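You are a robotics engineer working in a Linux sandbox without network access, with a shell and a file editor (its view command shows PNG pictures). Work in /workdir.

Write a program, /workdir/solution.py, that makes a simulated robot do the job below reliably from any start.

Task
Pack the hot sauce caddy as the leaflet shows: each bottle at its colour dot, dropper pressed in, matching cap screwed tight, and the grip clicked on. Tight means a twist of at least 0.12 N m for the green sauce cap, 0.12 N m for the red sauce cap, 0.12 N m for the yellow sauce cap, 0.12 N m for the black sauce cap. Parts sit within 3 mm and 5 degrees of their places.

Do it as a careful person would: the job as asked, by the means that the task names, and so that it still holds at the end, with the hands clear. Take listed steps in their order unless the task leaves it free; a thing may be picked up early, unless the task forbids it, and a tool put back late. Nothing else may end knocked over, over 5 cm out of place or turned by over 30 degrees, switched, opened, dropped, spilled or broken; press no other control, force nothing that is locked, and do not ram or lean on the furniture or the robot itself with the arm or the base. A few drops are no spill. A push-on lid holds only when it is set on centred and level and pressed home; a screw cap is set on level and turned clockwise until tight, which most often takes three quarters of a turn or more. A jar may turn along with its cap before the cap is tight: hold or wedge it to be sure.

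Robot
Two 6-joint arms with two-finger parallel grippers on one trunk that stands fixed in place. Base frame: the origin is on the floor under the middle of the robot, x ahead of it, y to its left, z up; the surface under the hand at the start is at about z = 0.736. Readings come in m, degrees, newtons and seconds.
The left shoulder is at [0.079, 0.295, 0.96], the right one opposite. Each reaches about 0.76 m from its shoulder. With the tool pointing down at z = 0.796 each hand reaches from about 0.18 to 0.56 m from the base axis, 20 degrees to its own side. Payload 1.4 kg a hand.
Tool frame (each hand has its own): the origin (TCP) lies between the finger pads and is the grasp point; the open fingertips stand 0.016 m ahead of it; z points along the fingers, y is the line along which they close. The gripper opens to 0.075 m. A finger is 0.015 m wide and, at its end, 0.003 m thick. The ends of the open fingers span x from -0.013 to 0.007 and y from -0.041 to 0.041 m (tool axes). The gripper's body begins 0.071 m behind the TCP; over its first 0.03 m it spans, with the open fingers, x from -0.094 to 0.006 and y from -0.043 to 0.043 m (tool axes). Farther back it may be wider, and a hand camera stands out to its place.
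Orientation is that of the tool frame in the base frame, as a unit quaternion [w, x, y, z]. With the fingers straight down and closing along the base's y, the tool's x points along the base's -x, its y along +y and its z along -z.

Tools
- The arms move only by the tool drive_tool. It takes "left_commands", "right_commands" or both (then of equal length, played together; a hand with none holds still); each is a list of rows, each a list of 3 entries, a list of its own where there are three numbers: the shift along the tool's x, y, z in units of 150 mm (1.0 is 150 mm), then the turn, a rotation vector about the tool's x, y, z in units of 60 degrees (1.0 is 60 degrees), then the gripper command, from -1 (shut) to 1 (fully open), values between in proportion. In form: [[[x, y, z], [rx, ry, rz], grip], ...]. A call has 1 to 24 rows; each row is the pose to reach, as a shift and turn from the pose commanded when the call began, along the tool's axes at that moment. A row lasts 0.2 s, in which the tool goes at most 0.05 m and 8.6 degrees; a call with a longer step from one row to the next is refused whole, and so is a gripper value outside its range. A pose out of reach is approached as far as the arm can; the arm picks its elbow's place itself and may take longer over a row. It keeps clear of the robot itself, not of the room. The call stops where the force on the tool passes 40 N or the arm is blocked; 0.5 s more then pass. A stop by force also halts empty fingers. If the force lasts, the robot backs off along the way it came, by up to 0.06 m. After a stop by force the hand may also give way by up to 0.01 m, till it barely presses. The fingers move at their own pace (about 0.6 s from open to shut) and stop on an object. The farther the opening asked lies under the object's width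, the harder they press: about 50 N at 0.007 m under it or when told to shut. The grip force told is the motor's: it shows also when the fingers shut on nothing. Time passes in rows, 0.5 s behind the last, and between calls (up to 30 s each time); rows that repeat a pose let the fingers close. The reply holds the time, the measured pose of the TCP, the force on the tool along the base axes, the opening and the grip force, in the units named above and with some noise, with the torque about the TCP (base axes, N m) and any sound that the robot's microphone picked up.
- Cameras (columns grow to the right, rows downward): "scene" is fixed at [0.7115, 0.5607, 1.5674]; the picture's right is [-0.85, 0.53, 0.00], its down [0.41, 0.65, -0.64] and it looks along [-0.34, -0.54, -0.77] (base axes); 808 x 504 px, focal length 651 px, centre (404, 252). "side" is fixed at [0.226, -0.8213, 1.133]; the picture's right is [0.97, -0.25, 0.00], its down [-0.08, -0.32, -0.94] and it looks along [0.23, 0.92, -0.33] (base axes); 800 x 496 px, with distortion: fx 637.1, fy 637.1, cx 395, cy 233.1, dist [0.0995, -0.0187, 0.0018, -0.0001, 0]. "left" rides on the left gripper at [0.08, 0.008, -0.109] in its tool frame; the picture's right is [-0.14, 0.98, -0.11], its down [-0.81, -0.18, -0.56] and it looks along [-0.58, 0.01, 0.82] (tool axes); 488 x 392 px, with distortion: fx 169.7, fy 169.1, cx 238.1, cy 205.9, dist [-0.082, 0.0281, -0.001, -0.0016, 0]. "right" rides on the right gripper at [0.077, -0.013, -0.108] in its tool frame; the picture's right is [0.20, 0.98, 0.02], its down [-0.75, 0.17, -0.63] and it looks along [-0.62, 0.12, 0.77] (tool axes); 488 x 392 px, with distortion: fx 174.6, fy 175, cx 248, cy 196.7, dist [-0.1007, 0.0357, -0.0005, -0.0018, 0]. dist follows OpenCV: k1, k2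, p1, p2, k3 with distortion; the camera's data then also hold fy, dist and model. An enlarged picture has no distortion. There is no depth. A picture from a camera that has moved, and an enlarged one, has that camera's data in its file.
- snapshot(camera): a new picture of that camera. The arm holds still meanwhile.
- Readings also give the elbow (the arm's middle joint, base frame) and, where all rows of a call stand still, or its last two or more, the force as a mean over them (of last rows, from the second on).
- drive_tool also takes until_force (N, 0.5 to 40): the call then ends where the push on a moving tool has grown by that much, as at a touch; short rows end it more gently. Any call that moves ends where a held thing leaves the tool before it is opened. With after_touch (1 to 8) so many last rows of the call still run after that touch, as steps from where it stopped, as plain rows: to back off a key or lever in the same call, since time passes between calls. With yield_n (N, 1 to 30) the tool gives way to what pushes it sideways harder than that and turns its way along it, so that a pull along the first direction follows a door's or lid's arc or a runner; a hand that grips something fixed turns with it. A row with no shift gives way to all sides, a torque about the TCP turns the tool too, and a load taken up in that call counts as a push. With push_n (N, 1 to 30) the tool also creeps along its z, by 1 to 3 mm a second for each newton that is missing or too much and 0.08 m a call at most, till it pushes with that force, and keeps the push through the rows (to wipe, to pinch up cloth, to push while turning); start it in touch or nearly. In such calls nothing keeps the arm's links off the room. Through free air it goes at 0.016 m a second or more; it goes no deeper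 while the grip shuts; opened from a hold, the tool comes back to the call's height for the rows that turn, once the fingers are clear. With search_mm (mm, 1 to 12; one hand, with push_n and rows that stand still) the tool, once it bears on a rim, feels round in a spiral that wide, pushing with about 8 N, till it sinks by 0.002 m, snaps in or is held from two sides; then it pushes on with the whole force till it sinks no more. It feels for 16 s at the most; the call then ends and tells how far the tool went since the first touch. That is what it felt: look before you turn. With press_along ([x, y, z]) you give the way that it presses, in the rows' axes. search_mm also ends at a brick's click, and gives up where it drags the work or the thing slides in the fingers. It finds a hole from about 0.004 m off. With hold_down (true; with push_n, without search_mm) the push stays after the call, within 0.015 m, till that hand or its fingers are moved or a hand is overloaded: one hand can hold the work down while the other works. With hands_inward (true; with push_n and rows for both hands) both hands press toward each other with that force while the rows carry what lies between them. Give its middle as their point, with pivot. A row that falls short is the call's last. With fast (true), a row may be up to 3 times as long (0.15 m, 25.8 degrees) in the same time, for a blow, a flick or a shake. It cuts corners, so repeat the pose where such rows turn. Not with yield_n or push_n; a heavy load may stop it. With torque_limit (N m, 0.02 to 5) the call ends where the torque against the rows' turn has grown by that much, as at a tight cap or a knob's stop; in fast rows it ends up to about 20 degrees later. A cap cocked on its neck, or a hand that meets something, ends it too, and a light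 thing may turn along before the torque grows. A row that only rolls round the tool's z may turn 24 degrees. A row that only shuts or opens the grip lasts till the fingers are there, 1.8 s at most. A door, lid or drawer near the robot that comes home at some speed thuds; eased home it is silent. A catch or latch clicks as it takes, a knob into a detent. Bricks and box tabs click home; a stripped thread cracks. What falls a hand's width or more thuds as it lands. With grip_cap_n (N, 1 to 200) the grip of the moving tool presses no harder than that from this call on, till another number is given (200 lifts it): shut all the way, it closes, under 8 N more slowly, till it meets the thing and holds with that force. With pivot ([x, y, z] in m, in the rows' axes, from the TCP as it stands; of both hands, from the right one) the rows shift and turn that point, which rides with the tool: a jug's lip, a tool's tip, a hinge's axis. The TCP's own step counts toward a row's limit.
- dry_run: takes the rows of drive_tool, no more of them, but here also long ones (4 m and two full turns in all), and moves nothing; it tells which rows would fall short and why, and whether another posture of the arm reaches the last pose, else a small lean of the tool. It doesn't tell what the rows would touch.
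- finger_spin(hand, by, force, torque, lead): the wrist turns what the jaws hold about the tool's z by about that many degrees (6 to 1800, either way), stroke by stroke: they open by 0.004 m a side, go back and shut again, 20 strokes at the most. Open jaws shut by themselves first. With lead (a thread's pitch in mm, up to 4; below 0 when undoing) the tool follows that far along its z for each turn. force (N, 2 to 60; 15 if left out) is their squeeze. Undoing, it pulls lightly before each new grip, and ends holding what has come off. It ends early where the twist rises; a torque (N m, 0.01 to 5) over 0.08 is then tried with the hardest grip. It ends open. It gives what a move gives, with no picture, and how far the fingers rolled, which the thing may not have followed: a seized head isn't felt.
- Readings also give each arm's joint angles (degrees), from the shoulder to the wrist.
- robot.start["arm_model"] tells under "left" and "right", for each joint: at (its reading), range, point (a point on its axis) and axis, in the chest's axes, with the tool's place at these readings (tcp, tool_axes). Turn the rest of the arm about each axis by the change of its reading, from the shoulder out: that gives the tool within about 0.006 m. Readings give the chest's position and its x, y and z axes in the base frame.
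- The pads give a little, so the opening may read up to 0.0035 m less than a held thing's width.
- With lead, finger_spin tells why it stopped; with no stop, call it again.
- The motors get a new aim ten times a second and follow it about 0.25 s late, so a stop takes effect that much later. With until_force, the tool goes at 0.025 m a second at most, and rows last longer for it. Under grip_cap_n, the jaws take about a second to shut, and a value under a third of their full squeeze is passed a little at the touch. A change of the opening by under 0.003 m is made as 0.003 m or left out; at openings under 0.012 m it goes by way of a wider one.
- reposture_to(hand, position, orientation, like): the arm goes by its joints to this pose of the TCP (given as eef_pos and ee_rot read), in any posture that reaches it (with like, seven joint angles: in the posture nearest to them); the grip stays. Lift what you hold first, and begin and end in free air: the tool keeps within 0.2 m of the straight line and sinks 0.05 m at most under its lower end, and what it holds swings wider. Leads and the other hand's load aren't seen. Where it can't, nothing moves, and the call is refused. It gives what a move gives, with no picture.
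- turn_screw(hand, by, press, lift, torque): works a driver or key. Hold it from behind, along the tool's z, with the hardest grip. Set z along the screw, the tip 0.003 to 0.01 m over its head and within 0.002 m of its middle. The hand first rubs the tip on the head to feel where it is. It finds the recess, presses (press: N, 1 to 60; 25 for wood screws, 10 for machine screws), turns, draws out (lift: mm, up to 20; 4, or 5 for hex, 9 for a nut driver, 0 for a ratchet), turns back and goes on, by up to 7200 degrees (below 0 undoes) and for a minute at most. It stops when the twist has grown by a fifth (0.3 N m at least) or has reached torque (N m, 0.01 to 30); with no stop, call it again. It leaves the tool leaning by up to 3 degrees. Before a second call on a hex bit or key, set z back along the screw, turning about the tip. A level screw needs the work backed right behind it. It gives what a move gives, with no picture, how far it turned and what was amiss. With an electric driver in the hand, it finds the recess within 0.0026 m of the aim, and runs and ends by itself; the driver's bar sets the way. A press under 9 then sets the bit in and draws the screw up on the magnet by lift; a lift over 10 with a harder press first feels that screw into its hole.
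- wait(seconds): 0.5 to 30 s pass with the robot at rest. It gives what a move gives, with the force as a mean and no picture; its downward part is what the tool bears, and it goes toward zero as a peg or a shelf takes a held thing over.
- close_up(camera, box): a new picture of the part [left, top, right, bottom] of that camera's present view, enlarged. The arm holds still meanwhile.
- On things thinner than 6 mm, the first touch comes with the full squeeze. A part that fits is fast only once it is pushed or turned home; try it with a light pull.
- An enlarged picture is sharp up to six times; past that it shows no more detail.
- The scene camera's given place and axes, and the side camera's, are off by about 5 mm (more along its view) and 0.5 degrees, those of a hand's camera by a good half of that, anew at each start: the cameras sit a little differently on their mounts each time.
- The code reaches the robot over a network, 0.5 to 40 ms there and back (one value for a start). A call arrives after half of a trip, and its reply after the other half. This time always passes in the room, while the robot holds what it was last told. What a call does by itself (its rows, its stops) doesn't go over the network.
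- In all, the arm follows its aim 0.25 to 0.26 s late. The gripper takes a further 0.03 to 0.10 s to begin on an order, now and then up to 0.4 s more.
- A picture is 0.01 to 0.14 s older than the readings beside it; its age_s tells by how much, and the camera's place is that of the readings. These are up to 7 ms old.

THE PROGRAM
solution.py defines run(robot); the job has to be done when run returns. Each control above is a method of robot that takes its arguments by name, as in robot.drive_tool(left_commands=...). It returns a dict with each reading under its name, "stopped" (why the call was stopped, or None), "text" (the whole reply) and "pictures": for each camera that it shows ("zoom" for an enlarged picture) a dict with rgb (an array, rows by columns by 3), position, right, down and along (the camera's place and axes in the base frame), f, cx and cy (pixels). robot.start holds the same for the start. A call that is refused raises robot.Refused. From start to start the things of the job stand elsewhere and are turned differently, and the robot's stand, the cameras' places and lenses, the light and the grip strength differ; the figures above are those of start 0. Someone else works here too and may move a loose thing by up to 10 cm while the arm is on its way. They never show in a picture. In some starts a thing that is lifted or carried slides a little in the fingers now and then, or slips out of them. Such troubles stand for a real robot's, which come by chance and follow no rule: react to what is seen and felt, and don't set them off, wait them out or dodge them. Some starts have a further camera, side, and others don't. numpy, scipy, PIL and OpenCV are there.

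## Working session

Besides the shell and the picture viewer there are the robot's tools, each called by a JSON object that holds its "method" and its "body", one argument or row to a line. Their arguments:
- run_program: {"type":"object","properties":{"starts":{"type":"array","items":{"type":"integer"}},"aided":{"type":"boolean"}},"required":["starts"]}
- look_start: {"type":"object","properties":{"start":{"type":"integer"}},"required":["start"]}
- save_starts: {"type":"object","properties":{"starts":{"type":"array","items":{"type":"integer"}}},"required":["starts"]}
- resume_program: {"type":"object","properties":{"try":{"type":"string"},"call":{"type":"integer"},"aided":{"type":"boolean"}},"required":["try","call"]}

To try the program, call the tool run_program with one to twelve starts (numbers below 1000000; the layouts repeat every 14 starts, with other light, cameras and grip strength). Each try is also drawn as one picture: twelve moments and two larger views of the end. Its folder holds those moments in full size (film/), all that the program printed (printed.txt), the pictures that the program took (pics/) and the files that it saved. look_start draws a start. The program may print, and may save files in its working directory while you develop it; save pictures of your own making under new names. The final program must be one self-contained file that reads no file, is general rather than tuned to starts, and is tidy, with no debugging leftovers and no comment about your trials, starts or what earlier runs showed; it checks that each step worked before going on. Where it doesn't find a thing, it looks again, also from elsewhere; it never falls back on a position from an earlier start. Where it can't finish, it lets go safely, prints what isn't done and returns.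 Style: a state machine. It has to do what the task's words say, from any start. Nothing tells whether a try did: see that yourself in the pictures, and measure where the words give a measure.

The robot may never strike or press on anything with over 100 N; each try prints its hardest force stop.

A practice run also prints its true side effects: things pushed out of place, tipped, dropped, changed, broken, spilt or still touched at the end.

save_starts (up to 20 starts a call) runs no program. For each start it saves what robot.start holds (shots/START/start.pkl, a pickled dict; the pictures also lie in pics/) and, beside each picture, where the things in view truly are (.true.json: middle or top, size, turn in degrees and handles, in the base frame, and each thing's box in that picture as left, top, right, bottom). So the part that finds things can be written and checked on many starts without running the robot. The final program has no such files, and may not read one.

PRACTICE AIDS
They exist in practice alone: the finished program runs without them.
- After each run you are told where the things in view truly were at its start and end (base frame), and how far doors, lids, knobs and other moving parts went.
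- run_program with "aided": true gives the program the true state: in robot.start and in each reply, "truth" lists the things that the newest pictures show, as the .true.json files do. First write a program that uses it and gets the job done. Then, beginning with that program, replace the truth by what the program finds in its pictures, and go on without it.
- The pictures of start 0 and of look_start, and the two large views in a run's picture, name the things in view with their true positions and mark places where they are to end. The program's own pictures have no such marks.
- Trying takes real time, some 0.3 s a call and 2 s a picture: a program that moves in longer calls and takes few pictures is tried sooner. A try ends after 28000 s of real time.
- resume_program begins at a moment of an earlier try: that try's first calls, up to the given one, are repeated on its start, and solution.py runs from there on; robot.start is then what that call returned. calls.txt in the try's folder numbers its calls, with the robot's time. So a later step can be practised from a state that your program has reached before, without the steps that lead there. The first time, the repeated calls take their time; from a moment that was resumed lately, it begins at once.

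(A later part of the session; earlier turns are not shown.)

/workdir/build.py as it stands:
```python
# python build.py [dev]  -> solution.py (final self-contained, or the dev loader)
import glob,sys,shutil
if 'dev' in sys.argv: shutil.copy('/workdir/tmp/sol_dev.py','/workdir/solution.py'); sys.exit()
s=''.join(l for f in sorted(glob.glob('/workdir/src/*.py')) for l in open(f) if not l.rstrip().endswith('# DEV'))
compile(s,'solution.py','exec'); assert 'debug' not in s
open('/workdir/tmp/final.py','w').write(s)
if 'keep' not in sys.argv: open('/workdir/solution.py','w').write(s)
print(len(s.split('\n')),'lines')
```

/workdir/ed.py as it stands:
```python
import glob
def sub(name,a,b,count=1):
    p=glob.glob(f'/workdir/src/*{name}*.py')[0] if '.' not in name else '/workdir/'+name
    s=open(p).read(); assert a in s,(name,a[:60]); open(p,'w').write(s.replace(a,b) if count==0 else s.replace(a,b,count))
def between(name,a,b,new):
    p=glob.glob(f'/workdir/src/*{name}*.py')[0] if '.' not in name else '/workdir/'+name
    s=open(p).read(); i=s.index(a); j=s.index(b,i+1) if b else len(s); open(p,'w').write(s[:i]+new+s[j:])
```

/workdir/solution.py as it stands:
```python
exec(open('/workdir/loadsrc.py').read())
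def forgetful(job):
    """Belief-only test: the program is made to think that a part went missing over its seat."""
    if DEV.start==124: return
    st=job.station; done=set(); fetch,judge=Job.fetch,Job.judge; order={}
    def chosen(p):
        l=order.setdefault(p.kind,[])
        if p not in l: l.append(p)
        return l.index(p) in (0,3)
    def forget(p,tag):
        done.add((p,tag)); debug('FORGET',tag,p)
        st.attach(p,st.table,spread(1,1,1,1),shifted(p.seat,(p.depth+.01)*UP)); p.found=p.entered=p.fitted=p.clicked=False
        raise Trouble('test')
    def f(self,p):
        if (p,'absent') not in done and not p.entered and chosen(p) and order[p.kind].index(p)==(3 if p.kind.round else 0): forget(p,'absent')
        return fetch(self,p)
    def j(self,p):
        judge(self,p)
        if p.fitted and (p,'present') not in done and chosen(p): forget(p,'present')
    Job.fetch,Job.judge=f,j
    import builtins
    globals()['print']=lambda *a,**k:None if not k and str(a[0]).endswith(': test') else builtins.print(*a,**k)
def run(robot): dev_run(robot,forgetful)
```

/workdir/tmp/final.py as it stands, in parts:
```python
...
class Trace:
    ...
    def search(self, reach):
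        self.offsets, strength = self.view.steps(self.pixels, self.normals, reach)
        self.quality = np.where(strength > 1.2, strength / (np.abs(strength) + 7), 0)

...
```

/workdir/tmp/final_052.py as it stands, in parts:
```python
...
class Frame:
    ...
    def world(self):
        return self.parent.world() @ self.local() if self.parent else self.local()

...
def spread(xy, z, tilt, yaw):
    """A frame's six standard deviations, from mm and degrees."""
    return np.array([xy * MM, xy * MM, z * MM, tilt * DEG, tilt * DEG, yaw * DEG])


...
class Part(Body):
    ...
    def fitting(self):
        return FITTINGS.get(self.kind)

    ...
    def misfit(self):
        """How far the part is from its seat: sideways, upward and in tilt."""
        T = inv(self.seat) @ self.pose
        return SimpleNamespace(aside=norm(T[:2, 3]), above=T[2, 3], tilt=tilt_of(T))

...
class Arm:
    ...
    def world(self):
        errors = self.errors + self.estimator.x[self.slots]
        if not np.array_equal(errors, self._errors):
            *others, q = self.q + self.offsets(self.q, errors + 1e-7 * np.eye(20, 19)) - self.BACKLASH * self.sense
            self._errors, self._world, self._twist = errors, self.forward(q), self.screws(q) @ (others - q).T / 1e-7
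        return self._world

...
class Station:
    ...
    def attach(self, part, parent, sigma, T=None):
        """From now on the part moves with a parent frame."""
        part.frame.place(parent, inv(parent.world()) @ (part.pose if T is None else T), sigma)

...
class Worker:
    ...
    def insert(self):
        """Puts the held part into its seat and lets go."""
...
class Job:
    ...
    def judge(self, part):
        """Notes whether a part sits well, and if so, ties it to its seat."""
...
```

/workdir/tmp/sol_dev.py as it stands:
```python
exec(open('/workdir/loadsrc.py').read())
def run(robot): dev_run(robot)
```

```bash
cd /workdir && cat src/70_skills.py
```

```text
# ---------------------------------------------------------------- moving, taking and setting down

IN_HAND = np.array([1.5 * MM, 0.4 * MM, 1.5 * MM, 0.7 * DEG, 2.5 * DEG, 0.7 * DEG])
TIGHT = 0.22  # N m; well over what is asked, as the reading is rough


class Worker:
    """The skills that all steps share. One arm works while the other stands aside and watches."""

    def __init__(self, station):
        self.station, self.planner, self.arm, self.turn = station, Planner(station), None, np.eye(4)

    # moving

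    def travel(self, arm, goal):
        if arm.lost_aim:
            arm.regain_aim()
        path, pace = [arm.q], 0.025 if arm.held else 0.034
        for q in self.planner.route(arm, goal):
            share = np.linspace(0, 1, int(arm.sweep(path[-1], q) / pace) + 3)[1:, None]
            path += list(path[-1] + (q - path[-1]) * (share - np.sin(2 * np.pi * share) / 10))
        arm.follow(path)

    def stand_aside(self, arm):
        points = apply(self.station.caddy.pose, corners((-0.07, 0, 0.07), (-0.07, 0, 0.07), (0.05, 0.12, 0.19)))
        self.travel(arm, self.planner.vantage(arm, points))

    def engage(self, arm):
        if self.arm is not arm:
            self.stand_aside(self.station.partner(arm))
        self.arm = arm

    def glide(self, T, pace=0.012, **options):
        """Moves the tool straight to a pose."""
        arm, start = self.arm, self.arm.world()
        turn, shift = to_rotvec(T[:3, :3] @ start[:3, :3].T), T[:3, 3] - start[:3, 3]
        shares = np.linspace(0, 1, int(max(norm(shift), 0.15 * norm(turn)) / pace) + 2)[1:]
        arm.follow([arm.solve(pose(to_matrix(turn * s) @ start[:3, :3], start[:3, 3] + shift * s)) for s in shares],
                   **options)

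    def set_fingers(self, opening, force=200):
        self.arm.opening = min(opening, WIDEST)
        self.arm.send([self.arm.aim] * 5, grip_cap_n=force)

    def let_go(self, rise=0.045):
        """Stops pressing, opens the fingers a little and raises the hand."""
        arm = self.arm
        opening, arm.held, arm.ajar = max(arm.opening, arm.ajar), None, 0.0
        arm.follow([arm.q] * 2, rest=0)
        self.set_fingers(opening)
        self.glide(lifted(arm.world(), 0.02), 0.007)
        arm.follow(np.linspace(arm.q, self.planner.raised(arm, arm.q, rise - 0.02), 3)[1:])

    def draw_back(self):
        """Lifts the held part out of its seat or off what it touches, and looks which way round it is."""
        arm, part = self.arm, self.arm.held
        if part.base and part.in_seat():
            self.glide(shifted(arm.world(), (part.depth - part.misfit().above) * UP), 0.005)
        arm.follow(np.linspace(arm.q, self.planner.raised(arm, arm.q, 0.02), 4)[1:])
        if part.kind.mouth and self.sight(part):
            self.station.find_mouth(part)

    # seeing

    def sight(self, part, looseness=1.0):
        """Locates a part that may have shifted a little, also by what is fitted to it; tells whether it is there."""
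        station = self.station
        play = IN_HAND if part.frame.parent in station.arms else part.play
        tops = [top for top in station.caps + station.droppers if top.base is part and top.fitted][:1]
        for times in (looseness, 3):
            part.frame.loosen(play * times)
            seen = station.look(*tops, part)
            if seen[0] or seen[-1] > sum(top.kind is CAP for top in tops):
                return True
        return False

    def require(self, *parts, looseness=1.0):
        """Locates parts. For a fitted one that can't be seen its base will do; one out of view is taken on trust."""
        station = self.station
        for part in parts:
            before = part.pose
            while not self.sight(part, looseness):
                if part.base and part.fitted:
                    part = part.base
                elif not station.exposing(part, station.photograph(part, []), station.blockers(), 0.35):
                    break
                else:
                    raise Trouble(f"the {part} isn't where it was")
            if tilt_of(inv(before) @ part.pose) > 45 * DEG:
                raise Trouble(f"the {part} is the other way round")

    # taking

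    def grasp(self, part, plan):
        """Brings the open hand over a part, makes sure that the part is still there, and shuts the fingers on it."""
        self.engage(plan.arm)
        arm = self.arm
        arm.opening = min(plan.width + TAKING_GAP, WIDEST)
        self.travel(arm, self.planner.raised(arm, arm.solve(part.pose @ plan.hold), 0.045))
        self.require(part)
        self.glide(lifted(part.pose @ plan.hold, 0.025), 0.008, free=True)
        self.glide(part.pose @ plan.hold, 0.006, free=True)
        if part.kind.small:
            part.frame.loosen(0.1 * part.play)
            self.station.locate(part, self.station.photograph(part, []), standard=CLEAR_FIT)
        self.pinch(part, part.pose @ plan.hold, plan.width)
        debug("grasp", versus(self.station, part), "gap %.1f of %.1f" % (arm.gap / MM, plan.width / MM))  # DEV

    def pinch(self, part, tool, width, force=200):
        """Shuts the fingers on a part once the tool has got to a pose."""
        arm = self.arm
        arm.settle(tool, 0.8 * MM)
        arm.ajar = arm.opening
        self.set_fingers(0, force)
        debug("pinch gap %.1f of %.1f" % (arm.gap / MM, width / MM), (inv(tool) @ arm.world())[:3, 3] / MM, "elbow %.0f" % (arm.q[2] / DEG))  # DEV
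        if abs(arm.gap + 0.5 * MM - width) > 3 * MM:
            raise Trouble(f"the fingers missed the {part}")

    def hold(self, part, plan):
        """Notes that the fingers have centred a part between them."""
        arm = self.arm
        T = inv(arm.world()) @ part.pose
        pinch, R = apply(plan.hold, [PAD])[0], swing(T[:3, :3] @ plan.hold[:3, 1], [0, 1, 0]) @ T[:3, :3]
        T = pose(R, apply(T, [pinch])[0] * [1, 0, 1] - R @ pinch)
        self.station.attach(part, arm, IN_HAND, arm.world() @ T)
        arm.held, arm.width, arm.ajar, part.entered = part, arm.gap, arm.gap + LEAVING_GAP + 2 * MM, False

    def take(self, part, plan):
        if not np.isfinite(plan.cost):
            part.found = part.entered
            raise Trouble(f"no hand can move the {part} as it seems to lie")
        self.grasp(part, plan)
        if part.kind in (CADDY, BOTTLE, CAP) and not part.entered:
            self.station.spots.append(part.spot())
        self.hold(part, plan)
        T = part.frame.T  # DEV
        self.glide(lifted(self.arm.world(), plan.rise), 0.006)
        self.require(part, looseness=0)
        debug("held", versus(self.station, part), to_rotvec(part.frame.T[:3, :3] @ T[:3, :3].T) / DEG, (part.frame.T - T)[:3, 3] / MM)  # DEV

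    # setting down

    def tool_for(self, goal):
        """The tool pose that puts the held part at a pose."""
        return goal @ inv(self.arm.held.frame.local())

    def cheapest(self, costs):
        """Which goal, and which turn of the held part about its axis, has the least of some costs."""
        if not np.isfinite(costs).any():
            raise Trouble(f"the {self.arm.held} can't be set down as it is held")
        best = costs.min(1).argmin()
        return best, self.arm.held.kind.turns[costs[best].argmin()]

    def put_down(self, goal):
        """Sets the held part down at a pose in the table's frame."""
        station, arm, part = self.station, self.arm, self.arm.held
        goal = goal @ self.cheapest(self.planner.leaving(arm, [station.table.world() @ goal], 0.012))[1]
        self.travel(arm, arm.solve(self.tool_for(shifted(station.table.world() @ goal, 0.018 * UP))))
        self.sight(part)
        goal = station.table.world() @ goal
        self.glide(self.tool_for(shifted(goal, 5 * MM * UP)), 0.005, free=True)
        arm.settle(self.tool_for(shifted(goal, 5 * MM * UP)), MM, self.foot())
        self.glide(self.tool_for(shifted(goal, -2 * MM * UP)), 0.003)
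        station.attach(part, station.table, spread(2, 0, 0, 2) if part.kind in GROUNDED else spread(2, 1, 1, 2), goal)
        self.let_go()
        self.require(part)
        debug("put down", versus(station, part))  # DEV

    def put_aside(self):
        """Puts the held part on the free spot that suits the arm best, upright if it can."""
        stops = self.planner.stops(self.arm.held)
        best, _ = self.cheapest(self.planner.leaving(self.arm, stops, 0.012) - 4 * stops[:, 2:3, 2])
        self.put_down(inv(self.station.table.world()) @ stops[best])

    def foot(self):
        """Points round the lower end of the held part, in the tool's axes."""
        part = self.arm.held
        x, y, _ = part.shape.vertices.max(0) * part.scale
        return apply(part.frame.local(), corners((-x, x), (-y, y), (0,)))

    def over_seat(self, height, aside=(0, 0, 0)):
        """The tool pose that has the held part over its seat."""
        return self.tool_for(self.arm.held.seat @ pose(p=aside + height * UP) @ self.turn)

    def swing_down(self, depth):
        return np.eye(6)[1] * depth / self.arm.levers(self.arm.q, self.foot().mean(0))[1]

    def dip(self, height):
        """Swings the held part down to a height over its seat."""
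        drop = max(self.arm.held.misfit().above - height, MM)
        self.arm.follow(np.linspace(self.arm.q, self.arm.q + self.swing_down(drop), 4)[1:])

    def poise(self, entry, looseness=1):
        """Holds the part just off a tool pose, so that the shoulder alone can swing it down there."""
        arm, foot = self.arm, self.foot()
        q = arm.rough_solve(entry, 5)
        above = arm.predict(q - self.swing_down(2.5 * MM))
        way = unit((apply(above, foot) - apply(arm.predict(q), foot)).mean(0))
        arm.settle(above, looseness * arm.held.fitting.play * MM, foot, 0.8 * way, patience=8)

    def line_up(self):
        """Holds the part over its seat, by sight."""
        arm, part = self.arm, self.arm.held
        off_divider = (part.place + part.base.place) * MM * (0, 0.3, 0)
        self.travel(arm, self.planner.raised(arm, arm.solve(self.over_seat(part.depth, off_divider)), 0.018))
        self.require(part.base, part)
        self.glide(self.over_seat(part.depth + 0.009), 0.004, free=True)
        self.poise(self.over_seat(part.depth))
        for looseness in (0.2, 0.1, 0.1):
            self.require(part.base, part, looseness=looseness)
            debug("line_up", offset(part), versus(self.station, part), "||", versus(self.station, part.base))  # DEV
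            seen_at = arm.q
            self.poise(self.over_seat(part.depth), 2)
            if np.array_equal(arm.q, seen_at):
                break

    def peck(self, tries=8):
        """Dips the held part at the opening of its seat, a little elsewhere each time, until it goes in."""
        arm, part = self.arm, self.arm.held
        for attempt in range(tries):
            aside = part.fitting.play * MM * np.sqrt(max(attempt - 1, 0)) * rot(2, 2.4 * attempt)[:, 0]
            self.poise(self.over_seat(part.depth, aside))
            for dip in (4.5 * MM, 5.5 * MM):
                self.dip(min(part.misfit().above, part.depth) - dip)
                debug("peck", attempt, offset(part), "of %.1f" % (part.depth / MM), arm.force)  # DEV
                misfit = part.misfit()
                if misfit.above < part.depth - min(2.5 * MM, 0.35 * part.depth) and misfit.aside < 5 * MM:
                    return
            arm.follow([arm.q - self.swing_down(3.5 * MM)])
        raise Trouble(f"the {part} doesn't enter its seat")

    def press(self, part, most):
        """Presses down on a part; on one that clicks home, harder and harder till it does."""
        arm, clicks = self.arm, part.fitting.clicks
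        for force in np.linspace(0, most, most // 3 + 1)[1:] if clicks else [most]:
            arm.follow([arm.q] * 3, arm.exerting(arm.q, -force * UP, part.centre))
            debug("press %d" % force, offset(part), arm.force, self.station.sounds)  # DEV
            if clicks and any("snap" in sound or "click" in sound for sound in self.station.sounds):
                part.clicked = True
                return

    def insert(self):
        """Puts the held part into its seat and lets go."""
        arm, part = self.arm, self.arm.held
        if part.in_seat():
            best, self.turn = 0, pose(rot(2, heading((inv(part.seat) @ part.pose)[:3, 0])))
        else:
            best, self.turn = self.cheapest(self.planner.seating(arm))
            self.line_up()
            self.peck()
        release = part.releases[best]
        self.station.sounds.clear()
        if part.kind is BOTTLE:
            self.glide(self.over_seat(3 * MM), 0.004)
            self.require(part.base, part, looseness=0.5)
            self.poise(self.over_seat(0), 0.8)
            self.dip(-MM)
        elif not part.fitting.clicks:
            self.glide(self.over_seat(release or -2 * MM), 0.004)
        if part.fitting.force and not release:
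            self.press(part, part.fitting.force)
        debug("down", offset(part), arm.force)  # DEV
        x, y, above = (inv(part.seat) @ part.pose)[:3, 3] - release * UP
        if above > 0.012:
            raise Trouble(f"the {part} is stuck on its way in")
        if part.kind is BOTTLE:
            place, doubt = (x, y, 0), spread(2, 0.15, 0.2, 0)
        else:
            place, doubt = (0, 0, max(above, 0)), spread(0.8, 2.5 + 0.25 * release / MM, 1, 1)
        self.station.attach(part, part.base.frame, doubt, part.seat @ pose(p=place) @ self.turn)
        part.entered = True
        self.let_go()
        self.require(part.base, part)
        debug("inserted", offset(part), versus(self.station, part), "||", versus(self.station, part.base))  # DEV

    def push_home(self, part):
        """Presses a part that stands in its seat with the tips of the shut fingers."""
        touches = from_above(0, 0, part.kind.height / MM, 0, slants=SLANTS[SLANTS >= 0])
        plan = self.planner.transfer(part, [part.pose], 0.02, 0, grasps=touches)
        if not np.isfinite(plan.cost):
            raise Trouble(f"no hand can press the {part}")
        self.engage(plan.arm)
        arm = self.arm
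        arm.opening = 0
        self.travel(arm, self.planner.raised(arm, arm.solve(part.pose @ plan.hold), 0.02))
        self.require(part.base, part)
        self.glide(shifted(part.pose @ plan.hold, 3 * MM * UP), 0.005, free=True)
        arm.settle(shifted(part.pose @ plan.hold, 3 * MM * UP), 0.6 * MM)
        self.station.sounds.clear()
        self.glide(shifted(part.pose @ plan.hold, -MM * UP), 0.003)
        self.press(part, 33)
        self.let_go()
        part.frame.loosen(spread(0.3, 2, 1, 0))
        self.require(part.base, part)

    # screwing

    def twist(self):
        """The torque about the upright that the tool meets."""
        return np.mean([self.station.call("wait", seconds=0.5)[self.arm.side + "_ft_torque"][2] for _ in range(3)])

    def turn_cap(self, cap, stroke, idle, pieces):
        """Makes a stroke, pressing down, and feels the twist after each piece of it; tells whether the cap is tight."""
        arm = self.arm
        for path in np.array_split([arm.solve(T) for T in stroke], pieces):
            arm.follow(path, [arm.exerting(q, -8 * UP, cap.centre) for q in path])
            debug("stroke", offset(cap), "twist %.2f idle %.2f gap %.1f" % (arm.torque[2] - idle, idle, arm.gap / MM), arm.force, versus(self.station, cap).split("|")[-1], versus(self.station, cap.base).split("|")[-1])  # DEV
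            if arm.torque[2] - idle > 0.7 * TIGHT and self.twist() - idle > TIGHT:
                return True
        return False

    def screw(self, cap, plan):
        """Turns a cap stroke by stroke till it is tight: with a light grip at first, and in short pieces at the end."""
        station, arm, force, width = self.station, plan.turner, 20, CAP_GRASPS[0].width * cap.scale
        self.arm, arm.opening = arm, width + RETURN_GAP
        self.travel(arm, self.planner.raised(arm, arm.solve(shifted(plan.stroke[0], cap.pose[:3, 3])), 0.035))
        self.require(cap.base, looseness=0.5)
        stroke = shifted(plan.stroke, cap.pose[:3, 3])
        arm.settle(arm.predict(self.planner.raised(arm, arm.solve(stroke[0]), 0.02)), MM, patience=2)
        self.glide(stroke[0], 0.006, free=True)
        arm.settle(stroke[0], 0.8 * MM, patience=2)
        arm.follow([arm.solve(T) for T in stroke])
        idle = self.twist()
        for _ in range(int(1500 * DEG / STROKE_STEP / (len(stroke) - 1))):
            arm.follow([arm.solve(T) for T in stroke[::-1]], free=True)
            cap.frame.loosen(spread(0.1, 0.8, 0.1, 0))
            cap.base.frame.loosen(spread(0.7, 0, 0.2, 0))
            station.look(cap)
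            stroke = shifted(plan.stroke, cap.pose[:3, 3])
            down = cap.misfit().above < (SCREWED_DOWN + 1.5 - cap.place[2]) * MM * cap.scale
            force += 5 * down
            self.pinch(cap, stroke[0], width, force)
            cap.tight = self.turn_cap(cap, stroke, idle, len(stroke) // 3 if down else 1) and down
            arm.follow([arm.q] * 2, rest=0)
            self.set_fingers(width + RETURN_GAP)
            if cap.tight:
                cap.place[2] = SCREWED_DOWN
                break
        self.let_go()
        self.stand_aside(arm)
```

```bash
cd /workdir && cat src/40_arm.py && ls runs | tail -12 && cat L && grep -n "press" runs/056_start76/log.txt | tail -30 | cut -c1-200
```

```text
# ---------------------------------------------------------------- arms

WIDEST = 0.075


class Trouble(Exception):
    """A step went wrong and has to be taken up afresh."""


class Arm:
    """One arm: its kinematics, the errors of its readings, and how it is driven.

    The arm is also the frame of its tool. Its errors are six joint offsets, the measure of its sag,
    what its calibration is off by, and six small joint errors that fade as the arm moves on.
    """

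    LOW = np.array([-147, -87, 17, -87.6, 3, -117.5]) * DEG
    HIGH = np.array([172, 117, 174, 87.6, 177, 117.5]) * DEG
    SPARE = np.array([1, 2, 12, 1.2, 1.5, 1.5]) * DEG
    STIFFNESS = np.array([80, 80, 80, 11, 10, 10])
    FRICTION = np.array([0.37, 1.12, 0.84, 0.62, 0.5, 0.5]) * DEG
    BACKLASH = np.array([0.17, 0.08, 0.02, 0.04, 0.05, 0.06]) * DEG
    SAG = np.array([0, 1.33, -0.12, 7.1, 16.2, 0]) * DEG
    COMPLIANCE = np.array([0, 0.06, 0.02, 0.36, 0.57, 0.7]) * DEG
    JITTER = np.array([0.06, 0.06, 0.06, 0.1, 0.12, 0.1]) * DEG
    SCATTER = np.array([0.11, 0.16, 0.22, 0.17, 0.11, 0.11]) * DEG
    LINKS = np.array([(20, 0, 0), (0, 0, 264), (-60, 0, 245), (0, 0, 74), (0, 0, 0), (44, 0, 166.2)]) * MM
    HAND = LINKS[-1]

    def __init__(self, station, side):
        self.station, self.side, self.estimator = station, side, station.estimator
        self.sign = -1 if side == "left" else 1
        self.base = np.array([0.06, -0.3 * self.sign, 0.96])
        self.slots, self.calibration = self.estimator.add(self, 19), self.calibrated()
        self.errors = np.r_[0, 0.45 * DEG, 0.3 * DEG, 0, 0, 0, 1, np.zeros(12)]
        self.estimator.reset(self.slots, np.r_[np.array([0.5, 0.45, 0.4, 2.8, 1.8, 2.2]) * DEG, 0.07,
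                                               spread(3, 3.5, 0.35, 0.3), self.JITTER])

        start = station.robot.start
        mount = inv(self.pose_in(start)) @ camera_pose(start["pictures"][side])
        self.mount = Frame(self.estimator, self, mount, spread(3.2, 4.5, 0.3, 0.3))
        self.fingers = [Body(finger_shape(u), self) for u in (-1, 1)]
        self.palm, self.stalk, self.wrist = (Body(s, self) for s in (palm_shape(), camera_shape(mount), wrist_shape()))
        fine, coarse = (self.fingers[1].shape.cloud(spacing * MM) for spacing in (5, 13))
        self.finger_points = np.vstack([fine[fine[:, 2] > -0.02], coarse[coarse[:, 2] <= -0.02]])
        self.palm_points = np.vstack([body.shape.cloud(18 * MM) for body in (self.palm, self.stalk)])
        self.wrist_points = self.wrist.shape.cloud(24 * MM)

        self.held, self.width, self.opening, self.ajar, self.lost_aim = None, 0.0, WIDEST, 0.0, True
        self.push, self.sense, self.extra = np.zeros(6), np.zeros(6), np.zeros((2, 6))
        self.aim = self.q = self.joints_for(self.pose_in(start))
        self.read(start)

    # kinematics as the motors read them

    def chain(self, q):
        """The tool's pose, and for each joint its axis and a point on it."""
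        R, p, joints = np.eye(3), self.base, []
        for angle, axis, link in zip(np.moveaxis(q - np.eye(6)[4] * np.pi / 2, -1, 0), (2, 1, 1, 1, 0, 2), self.LINKS):
            sense = 1 if axis == 1 else self.sign
            R = R @ rot(axis, sense * angle)
            joints.append((sense * R[..., axis], p))
            p = p + R @ link
        return pose(R, p), joints

    def forward(self, q):
        return self.chain(q)[0]

    def screws(self, q, at=0):
        """How each joint moves (three rows) and turns (three rows) the tool, told at a point of the room."""
        return np.stack([np.concatenate([np.cross(axis, at - p), axis], -1) for axis, p in self.chain(q)[1]], -1)

    def joints_for(self, T):
        wrist = T[..., :3, 3] - T[..., :3, :3] @ self.HAND - self.base
        turn = heading(wrist)
        M = rot(2, -turn) @ T[..., :3, :3]
        pitch = np.arctan2(M[..., 0, 2], M[..., 2, 2]) % (2 * np.pi)
        out, up = norm(wrist[..., :2]) - 0.02 - 0.074 * np.sin(pitch), wrist[..., 2] - 0.074 * np.cos(pitch)
        upper, fore = 0.264, np.hypot(0.06, 0.245)
        bend = np.arccos(np.clip((out ** 2 + up ** 2 - upper ** 2 - fore ** 2) / (2 * upper * fore), -1, 1))
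        shoulder = np.arctan2(out, up) - np.arctan2(fore * np.sin(bend), upper + fore * np.cos(bend))
        elbow = bend + np.arctan2(0.06, 0.245)
        yaw, roll = -np.arcsin(np.clip(M[..., 1, 2], -1, 1)), np.arctan2(M[..., 1, 0], M[..., 1, 1])
        return np.stack([self.sign * turn, shoulder, elbow, pitch - shoulder - elbow,
                         self.sign * yaw + np.pi / 2, self.sign * roll], -1)

    def spine(self, q):
        """Points along the arm, from the shoulder to the fingers."""
        upper = rot(2, self.sign * q[..., 0]) @ rot(1, q[..., 1]) @ [0, 0, 0.27]
        hand = np.moveaxis(apply(self.forward(q), [-self.HAND * [1, 1, 1.5], -0.3 * self.HAND]), -2, 0)
        joints = [self.base + 0 * upper, self.base + upper, *hand]
        return np.concatenate([np.linspace(a, b, 5, axis=-2)[..., 1:, :] for a, b in zip(joints, joints[1:])], -2)

    def jacobian(self, q):
        return self.screws(q, self.forward(q)[:3, 3])

    def levers(self, q, middle=(-0.04, 0, -0.14)):
        """The lever about each joint of the hand's weight, or of another that rides on the tool."""
        T, joints = self.chain(q)
        x, y = np.moveaxis(T[..., :2, :] @ [*middle, 1], -1, 0)
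        return np.stack([axis[..., 1] * (x - p[..., 0]) - axis[..., 0] * (y - p[..., 1]) for axis, p in joints], -1)

    def burden(self, q):
        """The torque of the held part about each joint."""
        if not self.held:
            return 0
        middle = apply(self.held.frame.T, [self.held.shape.centre * self.held.scale])[0]
        return self.held.kind.weight * self.held.scale ** 3 * self.levers(q, middle)

    def slack(self, q):
        """How far the joints are from their nearest limit."""
        return (np.minimum(q - self.LOW, self.HIGH - q) - self.SPARE).min(-1)

    @staticmethod
    def sweep(a, b):
        """About how far the hand's farthest point travels between two sets of joints."""
        step = b - a
        return np.hypot(norm(step * [0.45, 0.3, 0.25, 0.05, 0.2, 0.12]), 0.2 * step[..., 1:4].sum(-1))

    # the true pose

    def calibrated(self):
        """The twist by which the robot's own calibration makes up for each error where the hand mostly works."""
        middle, rest = np.array([0.43, -0.29 * self.sign, 0.88]), np.eye(6)
        points = middle + corners((-0.08, 0.08), (-0.08, 0.08), (-0.04, 0.04))
        moves = np.vstack([np.hstack([np.eye(3), -cross_matrix(p)]) for p in points])
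        misses = np.vstack([self.jacobian(q)[:3] @ np.column_stack([np.eye(6), self.SAG * self.levers(q)])
                            for q in self.joints_for(pose(DOWN, points))])
        rest[:3, 3:] = cross_matrix(middle)
        return np.hstack([-np.linalg.pinv(moves) @ misses, rest, np.zeros((6, 6))])

    def offsets(self, q, errors):
        """True joint angles less their readings. The calibration turns no joint by more than 0.15 rad."""
        turns = np.linalg.solve(self.screws(q) + 1e-9 * np.eye(6), (errors @ self.calibration.T)[..., None])[..., 0]
        turns /= np.maximum(np.abs(turns).max(-1, keepdims=True) / 0.15, 1)
        sag = self.SAG * self.levers(q) + self.COMPLIANCE * self.burden(q)
        return turns + errors[..., :6] + errors[..., 6:7] * sag + errors[..., 13:]

    def world(self):
        errors = self.errors + self.estimator.x[self.slots]
        if not np.array_equal(errors, self._errors):
            *others, q = self.q + self.offsets(self.q, errors + 1e-7 * np.eye(20, 19)) - self.BACKLASH * self.sense
            self._errors, self._world, self._twist = errors, self.forward(q), self.screws(q) @ (others - q).T / 1e-7
        return self._world

    def twist(self):
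        self.world()
        return np.pad(self._twist, ((0, 0), (self.slots.start, len(self.estimator.x) - self.slots.stop)))

    def absorb(self):
        self.errors = self.errors + self.estimator.x[self.slots]

    def rough_solve(self, T, rounds=2):
        """The joint readings that put the tool truly at each pose, but for the backlash."""
        q = true = self.joints_for(T)
        for _ in range(rounds):
            q = true - self.offsets(q, self.errors)
        return q

    def solve(self, T):
        q = self.rough_solve(T, 7)
        step = q + self.BACKLASH * self.sense - self.q
        return q + self.BACKLASH * np.where(np.abs(step) > 0.02 * DEG, np.sign(step), self.sense)

    def nearest(self, T):
        """The joints within their limits that bring the fingers nearest to where a tool pose has them."""
        q, limits, points = self.rough_solve(T), (self.LOW + DEG, self.HIGH - DEG), PAD + 0.04 * circle(4)
        if np.array_equal(q, np.clip(q, *limits)):
            return q
        return least_squares(lambda q: apply(self.predict(q) - T, points).ravel(), np.clip(q, *limits),
                             bounds=limits, method="dogbox", max_nfev=5).x

    def predict(self, q):
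        """About where the tool truly is at joint readings."""
        return self.forward(q + self.offsets(q, self.errors))

    def hides(self, points, eye, grow):
        """Whether the upper arm or the forearm lies between each point and the eye."""
        links = self._links - eye
        along = unit(points - eye) @ links.T
        aside = np.sum(links ** 2, 1) - along ** 2
        return ((aside < (0.042 + grow) ** 2) & (along > 0) & (along < norm(points - eye)[:, None])).any(1)

    def exerting(self, q, force, at):
        """The lead of the joints' aim that exerts a force at a point."""
        return self.jacobian(q).T @ np.r_[force, np.cross(at - self.predict(q)[:3, 3], force)] / self.STIFFNESS

    def unrolled(self, q):
        """The wrist's frame in the tool's axes."""
        return pose(rot(2, -self.sign * q[..., 5]), -self.HAND * [1, 0, 0])

    def hand_at(self, q, opening):
        """The bodies of the hand as they would stand at joint readings."""
        table = self.station.table
        tool = inv(table.world()) @ self.predict(q)
        offsets = [pose(p=(0, -opening / 2, 0)), pose(p=(0, opening / 2, 0)), np.eye(4), np.eye(4), self.unrolled(q)]
        return [Body(body.shape, table, tool @ offset)
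                for body, offset in zip([*self.fingers, self.palm, self.stalk, self.wrist], offsets)]

    def hand_cloud(self, q, opening):
        """Points on the hand at joint readings."""
        finger, tool = self.finger_points + [0, opening / 2, 0], self.predict(q)
        return np.concatenate([apply(tool, np.vstack([finger, finger * [1, -1, 1], self.palm_points])),
                               apply(tool @ self.unrolled(q), self.wrist_points)], -2)

    def cloud(self, q):
        """Points on the hand as it is now, and on what it holds, at joint readings."""
        if not self.held:
            return self.hand_cloud(q, max(self.opening, self.gap))
        load = apply(self.predict(q) @ inv(self.world()) @ self.held.sized, self.held.kind.cloud)
        return np.concatenate([self.hand_cloud(q, self.gap), load], -2)

    # readings and commands

    def pose_in(self, reply):
        R = Rotation.from_quat(np.roll(reply[self.side + "_ee_rot"], -1)).as_matrix()
        return pose(R, reply[self.side + "_eef_pos"])

    def read(self, reply):
        q, T = np.delete(reply[self.side + "_joint angles"], 2) * DEG, self.pose_in(reply)
        F = shifted(self.forward(q), reply["chest position"] - self.base * UP)
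        weights = np.repeat([1 / 1.4e-4, 1 / 0.002], 3)
        J = self.jacobian(q)
        miss = np.r_[T[:3, 3] - F[:3, 3], to_rotvec(T[:3, :3] @ F[:3, :3].T)]
        q += np.linalg.solve(J.T * weights ** 2 @ J + np.eye(6) / (0.1 * DEG) ** 2, J.T @ (weights ** 2 * miss))
        keep = np.exp(-np.abs(q - self.q).sum() / (60 * DEG))
        self.errors[13:] *= keep
        self.estimator.fade(slice(self.slots.start + 13, self.slots.stop), keep, self.JITTER)
        self.sense = np.clip(self.sense + (q - self.q) / self.BACKLASH, -1, 1)
        self.q, self._errors, self._links = q, None, self.spine(q)[:8]
        self.gap = reply[self.side + "_finger_gap"]
        if reply.get("stopped") or f"{self.side} hand out of reach" in reply.get("text", ""):
            self.aim, self.lost_aim = q, True
        self.torque = np.array(reply[self.side + "_ft_torque"])
        self.force = np.array(reply.get(self.side + "_mean force") or reply[self.side + "_force"])
        self.wrist.offset = self.unrolled(q)
        for u, finger in zip((-1, 1), self.fingers):
            finger.offset = pose(p=(0, u * (self.gap + MM) / 2, 0))

    def commands(self, aims):
        """Joint aims as the argument that the robot takes."""
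        grip = float(np.clip(2 * self.opening / WIDEST - 1, -1, 1))
        return {self.side + "_commands": [[(T[:3, 3] / 0.15).tolist(), (to_rotvec(T[:3, :3]) / (60 * DEG)).tolist(), grip]
                                          for T in inv(self.forward(self.aim)) @ self.forward(np.array(aims))]}

    def send(self, aims, **options):
        """Plays rows of joint aims."""
        aims, rows = np.clip(aims, self.LOW, self.HIGH), []
        for a, b in zip([self.aim, *aims], aims):
            step = inv(self.forward(a)) @ self.forward(b)
            count = int(max(norm(step[:3, 3]) / 0.045, norm(to_rotvec(step[:3, :3])) / (7.7 * DEG))) + 1
            rows += list(np.linspace(a, b, count + 1)[1:])
        for first in range(0, len(rows), 24):
            chunk = rows[first:first + 24]
            reply = self.station.call("drive_tool", **self.commands(chunk), **options)
            if reply["stopped"] or "out of reach" in reply["text"]:
                raise Trouble(f"the {self.side} arm was stopped: {reply['stopped'] or 'out of reach'}")
            self.aim = chunk[-1]

    def regain_aim(self):
        """After a stop the commanded pose is only roughly known; an absolute move makes it exact again."""
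        aim = np.clip(self.q, self.LOW + DEG, self.HIGH - DEG)
        T = self.forward(aim)
        with contextlib.suppress(self.station.robot.Refused):
            self.station.call("reposture_to", hand=self.side, position=T[:3, 3].tolist(),
                              orientation=np.roll(Rotation.from_matrix(T[:3, :3]).as_quat(), 1).tolist(),
                              like=np.insert(aim / DEG, 2, 0).tolist())
            self.aim, self.lost_aim = aim, False
        debug("regain", self.side, "REFUSED" * self.lost_aim, (self.q - aim) / DEG)  # DEV

    def lead(self, q, sense):
        """How far the aim has to lie ahead of joints that slide in the given sense, or stand."""
        width = self.FRICTION.copy()
        width[1] *= np.clip(self.levers(q)[1] / 0.35, 0.5, 1.6)
        lead = sense * width + (self.extra[0] * (1 - sense) + self.extra[1] * (1 + sense)) / 2
        return lead - self.burden(q) / self.STIFFNESS

    def follow(self, path, push=np.zeros(6), shy=0.0, rest=2, free=False):
        """Takes the joints along a path, leading each by its friction; push is a further lead that presses.

        After a move through free air, the leads are corrected by where the joints have stopped.
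        """
        aims, start, anchor, sense = [], self.q, self.q, np.zeros(6)
        for q, ahead in zip(path, [*path[1:], path[-1]]):
            moving = np.abs(ahead - anchor) > 0.02 * DEG
            sense, anchor = np.where(moving, np.sign(ahead - anchor), sense), np.where(moving, ahead, anchor)
            aims.append(q + self.lead(q, sense) - shy * sense * self.SCATTER)
        pushes = np.linspace(self.push, push, len(aims) + 1)[1:] if np.ndim(push) == 1 else np.array(push)
        self.push = pushes[-1]
        self.send([*(aims + pushes), *[aims[-1] + self.push] * rest])
        debug_move(self, start, path, sense, shy, free)  # DEV
        if free:
            miss = np.clip(self.aim - self.q - self.lead(self.q, sense), -3 * self.SCATTER, 3 * self.SCATTER)
            stuck = np.abs(self.q - start) < 0.03 * DEG
            miss[stuck] = (sense * np.maximum(sense * miss, 1.2 * self.SCATTER))[stuck]
            self.extra = np.clip(self.extra + 0.4 * miss * [sense < 0, sense > 0], -0.9 * DEG, 0.9 * DEG)

    def settle(self, T, tolerance, points=0.02 * circle(4), lenient=UP * 0.5, patience=5):
        """Moves as few joints as will do until points that ride on the tool are where pose T puts them.

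        The longer the vector lenient, the less a miss along it counts. After some tries the tolerance grows.
        """
        weights = np.eye(3) - np.outer(lenient, lenient)
        for attempt in itertools.count():
            here = apply(self.world(), points)
            miss = (apply(T, points) - here) @ weights
            worst, allowed = norm(miss).max(), tolerance * 1.3 ** max(attempt - patience, 0)
            trail = [*trail, worst / MM] if attempt else [worst / MM]  # DEV
            debug("  settle", np.array(trail)) if attempt and (worst < min(allowed, 3.5 * MM) or allowed > 8 * MM) else 0  # DEV
            if worst < min(allowed, 3.5 * MM):
                return
            if allowed > 8 * MM:
                raise Trouble(f"something holds the {self.side} hand back")
            if attempt == 4 and worst > 2 * MM:
                self.regain_aim()
            if worst > 3 * MM:
                self.follow(np.linspace(self.q, self.solve(T), 4)[1:], rest=1, free=True)
                continue
            J = self.jacobian(self.q).T[:, None]
            A = ((J[..., :3] + np.cross(J[..., 3:], here - self.world()[:3, 3])) @ weights).reshape(6, -1).T
            options = [(np.inf, (0,) * 6)]
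            for used in list(itertools.product((0, 1), repeat=6))[1:]:
                B = A * used
                step = np.linalg.solve(B.T @ B + 0.03 ** 2 * np.eye(6), B.T @ miss.ravel())
                if self.slack(self.q + step) > min(self.slack(self.q), -0.3 * DEG) - 1e-6:
                    left = np.sum((B @ step - miss.ravel()) ** 2) + 0.1 * np.sum((B * self.SCATTER) ** 2)
                    options.append((left, tuple(step)))
            step = np.array(min(options)[1])
            step += self.BACKLASH * (np.sign(step) - self.sense) * (step != 0)
            self.follow([self.q + step], shy=0.4, rest=1, free=True)
054_start125
055_start124
055_start75
055_start76
055_start77
055_start78
055_start79
056_start75
056_start76
056_start77
056_start78
056_start79
#!/bin/bash
# L run from to [width] [-f]
awk -v a=$2 -v b=$3 '{n=substr($1,2)+0} n>=a&&n<=b' /workdir/runs/$1/log.txt | { [ "$5" = -f ] && grep -v "settle\|route" || grep -v "  fit\|settle\|route\|candidate"; } | sed 's/  */ /g;s/\[ /[/g' | cut -c1-${4:-150}
658:[1590] press 3 [-0.0  0.6  1.4] t[-0.9 -0.4] [-0.3  0.2  1.0] []
659:[1591] press 6 [0.2 0.8 1.2] t[-0.9 -0.5] [0.5 0.3 3.2] []
660:[1592] press 9 [0.1 1.2 0.7] t[-0.9 -0.6] [0.3 0.4 6.4] []
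661:[1593] press 12 [0.3 1.6 0.3] t[-0.9 -0.7] [ 0.1  0.2 10.7] []
662:[1594] press 15 [-0.0  1.8 -0.1] t[-0.9 -0.8] [-0.2  0.0 12.9] []
663:[1595] press 18 [-0.6  1.8 -0.5] t[-0.7 -0.8] [-0.7 -0.3 16.6] []
674:[1613] press 3 [-0.5  0.0  1.5] t[-0.1  0.3] [0.9 0.7 2.1] []
675:[1614] press 6 [-0.5  0.0  1.5] t[-0.1  0.3] [0.4 0.4 2.8] []
676:[1615] press 9 [-0.5  0.0  1.5] t[-0.1  0.3] [0.6 0.6 7.0] []
677:[1616] press 12 [-0.5  0.0  1.5] t[-0.1  0.3] [-0.6 -0.4  9.0] []
678:[1617] press 15 [-0.5  0.0  1.5] t[-0.1  0.3] [-1.4 -0.5 12.9] []
679:[1618] press 18 [-0.5  0.0  1.5] t[-0.1  0.3] [-1.4 -0.7 16.1] []
681:[1619] press 21 [-0.5  0.0  1.5] t[-0.1  0.3] [-0.6  0.0 18.9] ['snap']
710:[1683] press 3 [-0.4  0.2  0.3] t[-0.0  0.7] [0.9 0.7 2.8] []
711:[1684] press 6 [-0.4  0.2  0.3] t[-0.0  0.7] [-0.4  0.1  4.2] []
712:[1685] press 9 [-0.4  0.2  0.3] t[-0.0  0.7] [-0.0  0.5  6.9] []
713:[1686] press 12 [-0.4  0.2  0.3] t[-0.0  0.7] [ 0.1  0.1 10.2] []
714:[1687] press 15 [-0.4  0.2  0.3] t[-0.0  0.7] [-0.2 -0.2 13.1] []
715:[1688] press 18 [-0.4  0.2  0.3] t[-0.0  0.7] [-0.4 -0.3 15.9] []
716:[1689] press 21 [-0.4  0.2  0.3] t[-0.0  0.7] [ 1.3  0.7 16.1] []
717:[1690] press 24 [-0.4  0.2  0.3] t[-0.0  0.7] [-0.5 -0.4 -1.2] []
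718:[1691] press 27 [-0.4  0.2  0.3] t[-0.0  0.7] [-0.3  0.1  1.4] []
747:[1745] press 3 [-0.4  0.1  0.3] t[-0.1  0.8] [0.6 0.2 1.9] []
748:[1746] press 6 [-0.4  0.1  0.3] t[-0.1  0.8] [-0.0 -0.1  4.4] []
749:[1747] press 9 [-0.4  0.1  0.3] t[-0.1  0.8] [-0.3  0.0  6.7] []
750:[1748] press 12 [-0.4  0.1  0.3] t[-0.1  0.8] [ 0.3 -0.4  9.8] []
751:[1749] press 15 [-0.4  0.1  0.3] t[-0.1  0.8] [-0.1 -0.1 12.6] []
752:[1750] press 18 [-0.4  0.1  0.3] t[-0.1  0.8] [ 0.1 -0.6  2.7] []
753:[1751] press 21 [-0.4  0.1  0.3] t[-0.1  0.8] [-0.2  0.3  1.1] []
754:[1752] press 24 [-0.4  0.1  0.3] t[-0.1  0.8] [ 0.2 -0.2  1.2] []
```

```bash
cd /workdir && cat src/30_kit.py | sed -n 1,319p | grep -n "Fitting\|depth\|clicks" ; cat > tmp/pr2.py <<'E'
import glob,re,numpy as np
v=[]
for f in sorted(glob.glob('runs/05[0156]_*/log.txt'))+sorted(glob.glob('runs/04[6-9]_*/log.txt')):
    for l in open(f):
        m=re.search(r'press (\d+) \[(.*?)\]',l)
        if m: v.append((float(m.group(2).split()[-1]),int(m.group(1)),f,l[:8]))
v.sort()
for x in v[:8]: print(x)
print(len(v))
E
python tmp/pr2.py; sed -n 700,722p runs/056_start76/log.txt | cut -c1-220; grep -n "^168[0-9]\|^169[0-2]" runs/056_start76/calls.txt | cut -c1-200
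```

```text
173:def from_aside(z, width, depth, turn=0.0, cost=2.0):
175:    return [Grasp(rot(2, turn) @ [depth * np.sin(s), 0, z], s, width, turn, cost)
237:# is lined up for that (mm), how hard the fingers that hold it may press (N), and whether it clicks home.
238:Fitting = namedtuple("Fitting", "height turn depth play force clicks")
239:FITTINGS = {LOW_DIVIDER: Fitting(FLOOR, 90, RIM - FLOOR, 0.45, 8, False),
240:            TALL_DIVIDER: Fitting(FLOOR, 0, RIM - FLOOR, 0.45, 8, False),
241:            BOTTLE: Fitting(FLOOR, 0, RIM - FLOOR, 0.8, 0, False),
242:            DROPPER: Fitting(MOUTH - 5.8, 0, 5.8, 0.5, 18, True),
243:            CAP: Fitting(130, 0, 11, 0.5, 4, False),
244:            GRIP: Fitting(HEAD_TOP - 11.5, 0, 11.5, 0.4, 33, True)}
286:    def depth(self):
287:        return self.fitting.depth * MM * self.scale
319:        return misfit.aside < 8 * MM and -0.012 < misfit.above < self.depth and misfit.tilt < 12 * DEG
(-8.2, 18, 'runs/046_start52/log.txt', '[768] pr')
(-6.9, 21, 'runs/056_start75/log.txt', '[2854] p')
(-6.6, 18, 'runs/046_start38/log.txt', '[984] pr')
(-6.2, 15, 'runs/050_start80/log.txt', '[724] pr')
(-5.7, 21, 'runs/051_start65/log.txt', '[1883] p')
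(-5.6, 18, 'runs/050_start80/log.txt', '[665] pr')
(-5.4, 15, 'runs/046_start52/log.txt', '[767] pr')
(-5.0, 18, 'runs/056_start75/log.txt', '[1491] p')
1518
[1664]   fit black cap x2 0 #943 le 0.98/1.0 d0.1 #944 ri 0.95/1.0 d0.1 #945 sc 0.99/1.0 d0.1 #946 si 0.95/0.9 d0.1
[1666]   fit red bottle x2 2 #947 ri 0.92/0.6 d0.7 #948 sc 0.87/0.6 d0.6
[1668]   fit dropper x2 1 #949 ri 0.96/0.9 d0.6 #950 sc 0.94/0.9 d0.6
[1668] in seat dropper True True [-0.4  0.2  0.3] t[0.1 0.6]
[1668] STATE CADDY t 1075 cpu 182 mb 533
[1668] route left cost 0.25 [30.0 30.0] 1 [0 1]
[1669] route right cost 0.49 [30.0  3.5] 1 [0 1]
[1672]   fit red bottle x2 2 #951 ri 0.93/0.6 d0.9 #952 sc 0.88/0.6 d0.3
[1674]   fit dropper x2 1 #953 ri 0.96/0.9 d0.1 #954 sc 0.92/0.9 d0.2
[1681]   settle [1.2 1.1 1.4 0.8 1.0 0.7 0.2]
[1683] press 3 [-0.4  0.2  0.3] t[-0.0  0.7] [0.9 0.7 2.8] []
[1684] press 6 [-0.4  0.2  0.3] t[-0.0  0.7] [-0.4  0.1  4.2] []
[1685] press 9 [-0.4  0.2  0.3] t[-0.0  0.7] [-0.0  0.5  6.9] []
[1686] press 12 [-0.4  0.2  0.3] t[-0.0  0.7] [ 0.1  0.1 10.2] []
[1687] press 15 [-0.4  0.2  0.3] t[-0.0  0.7] [-0.2 -0.2 13.1] []
[1688] press 18 [-0.4  0.2  0.3] t[-0.0  0.7] [-0.4 -0.3 15.9] []
[1689] press 21 [-0.4  0.2  0.3] t[-0.0  0.7] [ 1.3  0.7 16.1] []
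[1690] press 24 [-0.4  0.2  0.3] t[-0.0  0.7] [-0.5 -0.4 -1.2] []
[1691] press 27 [-0.4  0.2  0.3] t[-0.0  0.7] [-0.3  0.1  1.4] []
[1692] TEXT right hand out of reach, approached as far as the arm can: row 3 (row 3: the arm would meet the robot's body; short by 0.005 m and 1.0 degrees)
[1692] TROUBLE DROPPERS the right arm was stopped: out of reach
[1692] STATE RECOVER t 1110 cpu 183 mb 533
[1694] regain left  [ 0.1  0.0  0.0 -0.0  0.0  0.0]
1680:1680 1091.9 s drive_tool
1681:1681 1092.8 s drive_tool
1682:1682 1094.1 s drive_tool
1683:1683 1095.6 s drive_tool
1684:1684 1097.2 s drive_tool
1685:1685 1098.7 s drive_tool
1686:1686 1100.2 s drive_tool
1687:1687 1101.7 s drive_tool
1688:1688 1103.2 s drive_tool
1689:1689 1104.8 s drive_tool
1690:1690 1106.3 s drive_tool
1691:1691 1108.6 s drive_tool
1692:1692 1109.7 s drive_tool
```

```bash
cd /workdir && cat > tmp/e21.py <<'E'
import sys; sys.path.insert(0,'/workdir')
from ed import sub
sub('job','''        if not part.entered:
            station.attach(part, station.table, spread(1, 1, 1, 1), part.pose if part.found else last)
        elif not part.fitting.clicks:
            self.judge(part)
''','''        if part.entered:
            self.judge(part)
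        else:
            station.attach(part, station.table, spread(1, 1, 1, 1), part.pose if part.found else last)
''')
sub('skills','''        """Presses down on a part; on one that clicks home, harder and harder till it does."""
        arm, clicks = self.arm, part.fitting.clicks
''','''        """Presses down on a part; on one that clicks home, harder and harder till it does or the fingers slide off."""
        arm, clicks = self.arm, part.fitting.clicks
        lowest = arm.world()[2, 3] - part.misfit().above - 0.01
''')
sub('skills','''                part.clicked = True
                return
''','''                part.clicked = True
                return
            if arm.world()[2, 3] < lowest:
                return
''')
E
python tmp/e21.py && python build.py && cp solution.py tmp/final_057.py && wc solution.py && grep -n "DEV\|debug\|open(\|import " solution.py && python -m pyflakes solution.py; diff tmp/final_052.py solution.py
```

```text
2576 lines
  2575  15655 131549 solution.py
2:import contextlib
3:import itertools
4:import os
5:from collections import Counter, namedtuple
6:from enum import Enum, auto
7:from functools import cache, cached_property
8:from types import SimpleNamespace
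12:import cv2
13:import numpy as np
14:from scipy.optimize import least_squares
15:from scipy.sparse.csgraph import dijkstra
16:from scipy.spatial import ConvexHull
17:from scipy.spatial.transform import Rotation
2191c2191
<         """Presses down on a part; on one that clicks home, harder and harder till it does."""
---
>         """Presses down on a part; on one that clicks home, harder and harder till it does or the fingers slide off."""
2192a2193
>         lowest = arm.world()[2, 3] - part.misfit().above - 0.01
2197a2199,2200
>             if arm.world()[2, 3] < lowest:
>                 return
2355a2359,2361
>         for part in station.parts:
>             if not part.found and part.base and part.base.known and part.misfit().aside < 0.04:
>                 self.look_in_seat(part)
2375a2382,2395
>     def look_in_seat(self, part):
>         """Looks whether a part that went missing over its seat has dropped into it or onto it."""
>         station, last = self.station, part.pose
>         self.worker.sight(part.base)
>         station.attach(part, part.base.frame, spread(1.5, 1.5, 1, 0.5), part.seat)
>         partway = shifted(part.seat, np.outer((0.5, 1), part.depth * UP))
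>         standard = CLEAR_FIT if part.kind.small else (GOOD_FIT + CLEAR_FIT) / 2
>         part.found = station.locate(part, station.photograph(part, []), others=partway, standard=standard) > 0
>         part.entered = part.found and part.in_seat()
>         if part.entered:
>             self.judge(part)
>         else:
>             station.attach(part, station.table, spread(1, 1, 1, 1), part.pose if part.found else last)
> 
2545c2565
<         centred = misfit.aside < np.interp(self.tries[part], (3, 8), (2 * MM, 2.8 * MM))
---
>         centred = misfit.aside < np.interp(self.tries[part], (3, 9), (1.7 * MM, 2.8 * MM))
python3.13: No module named pyflakes
```

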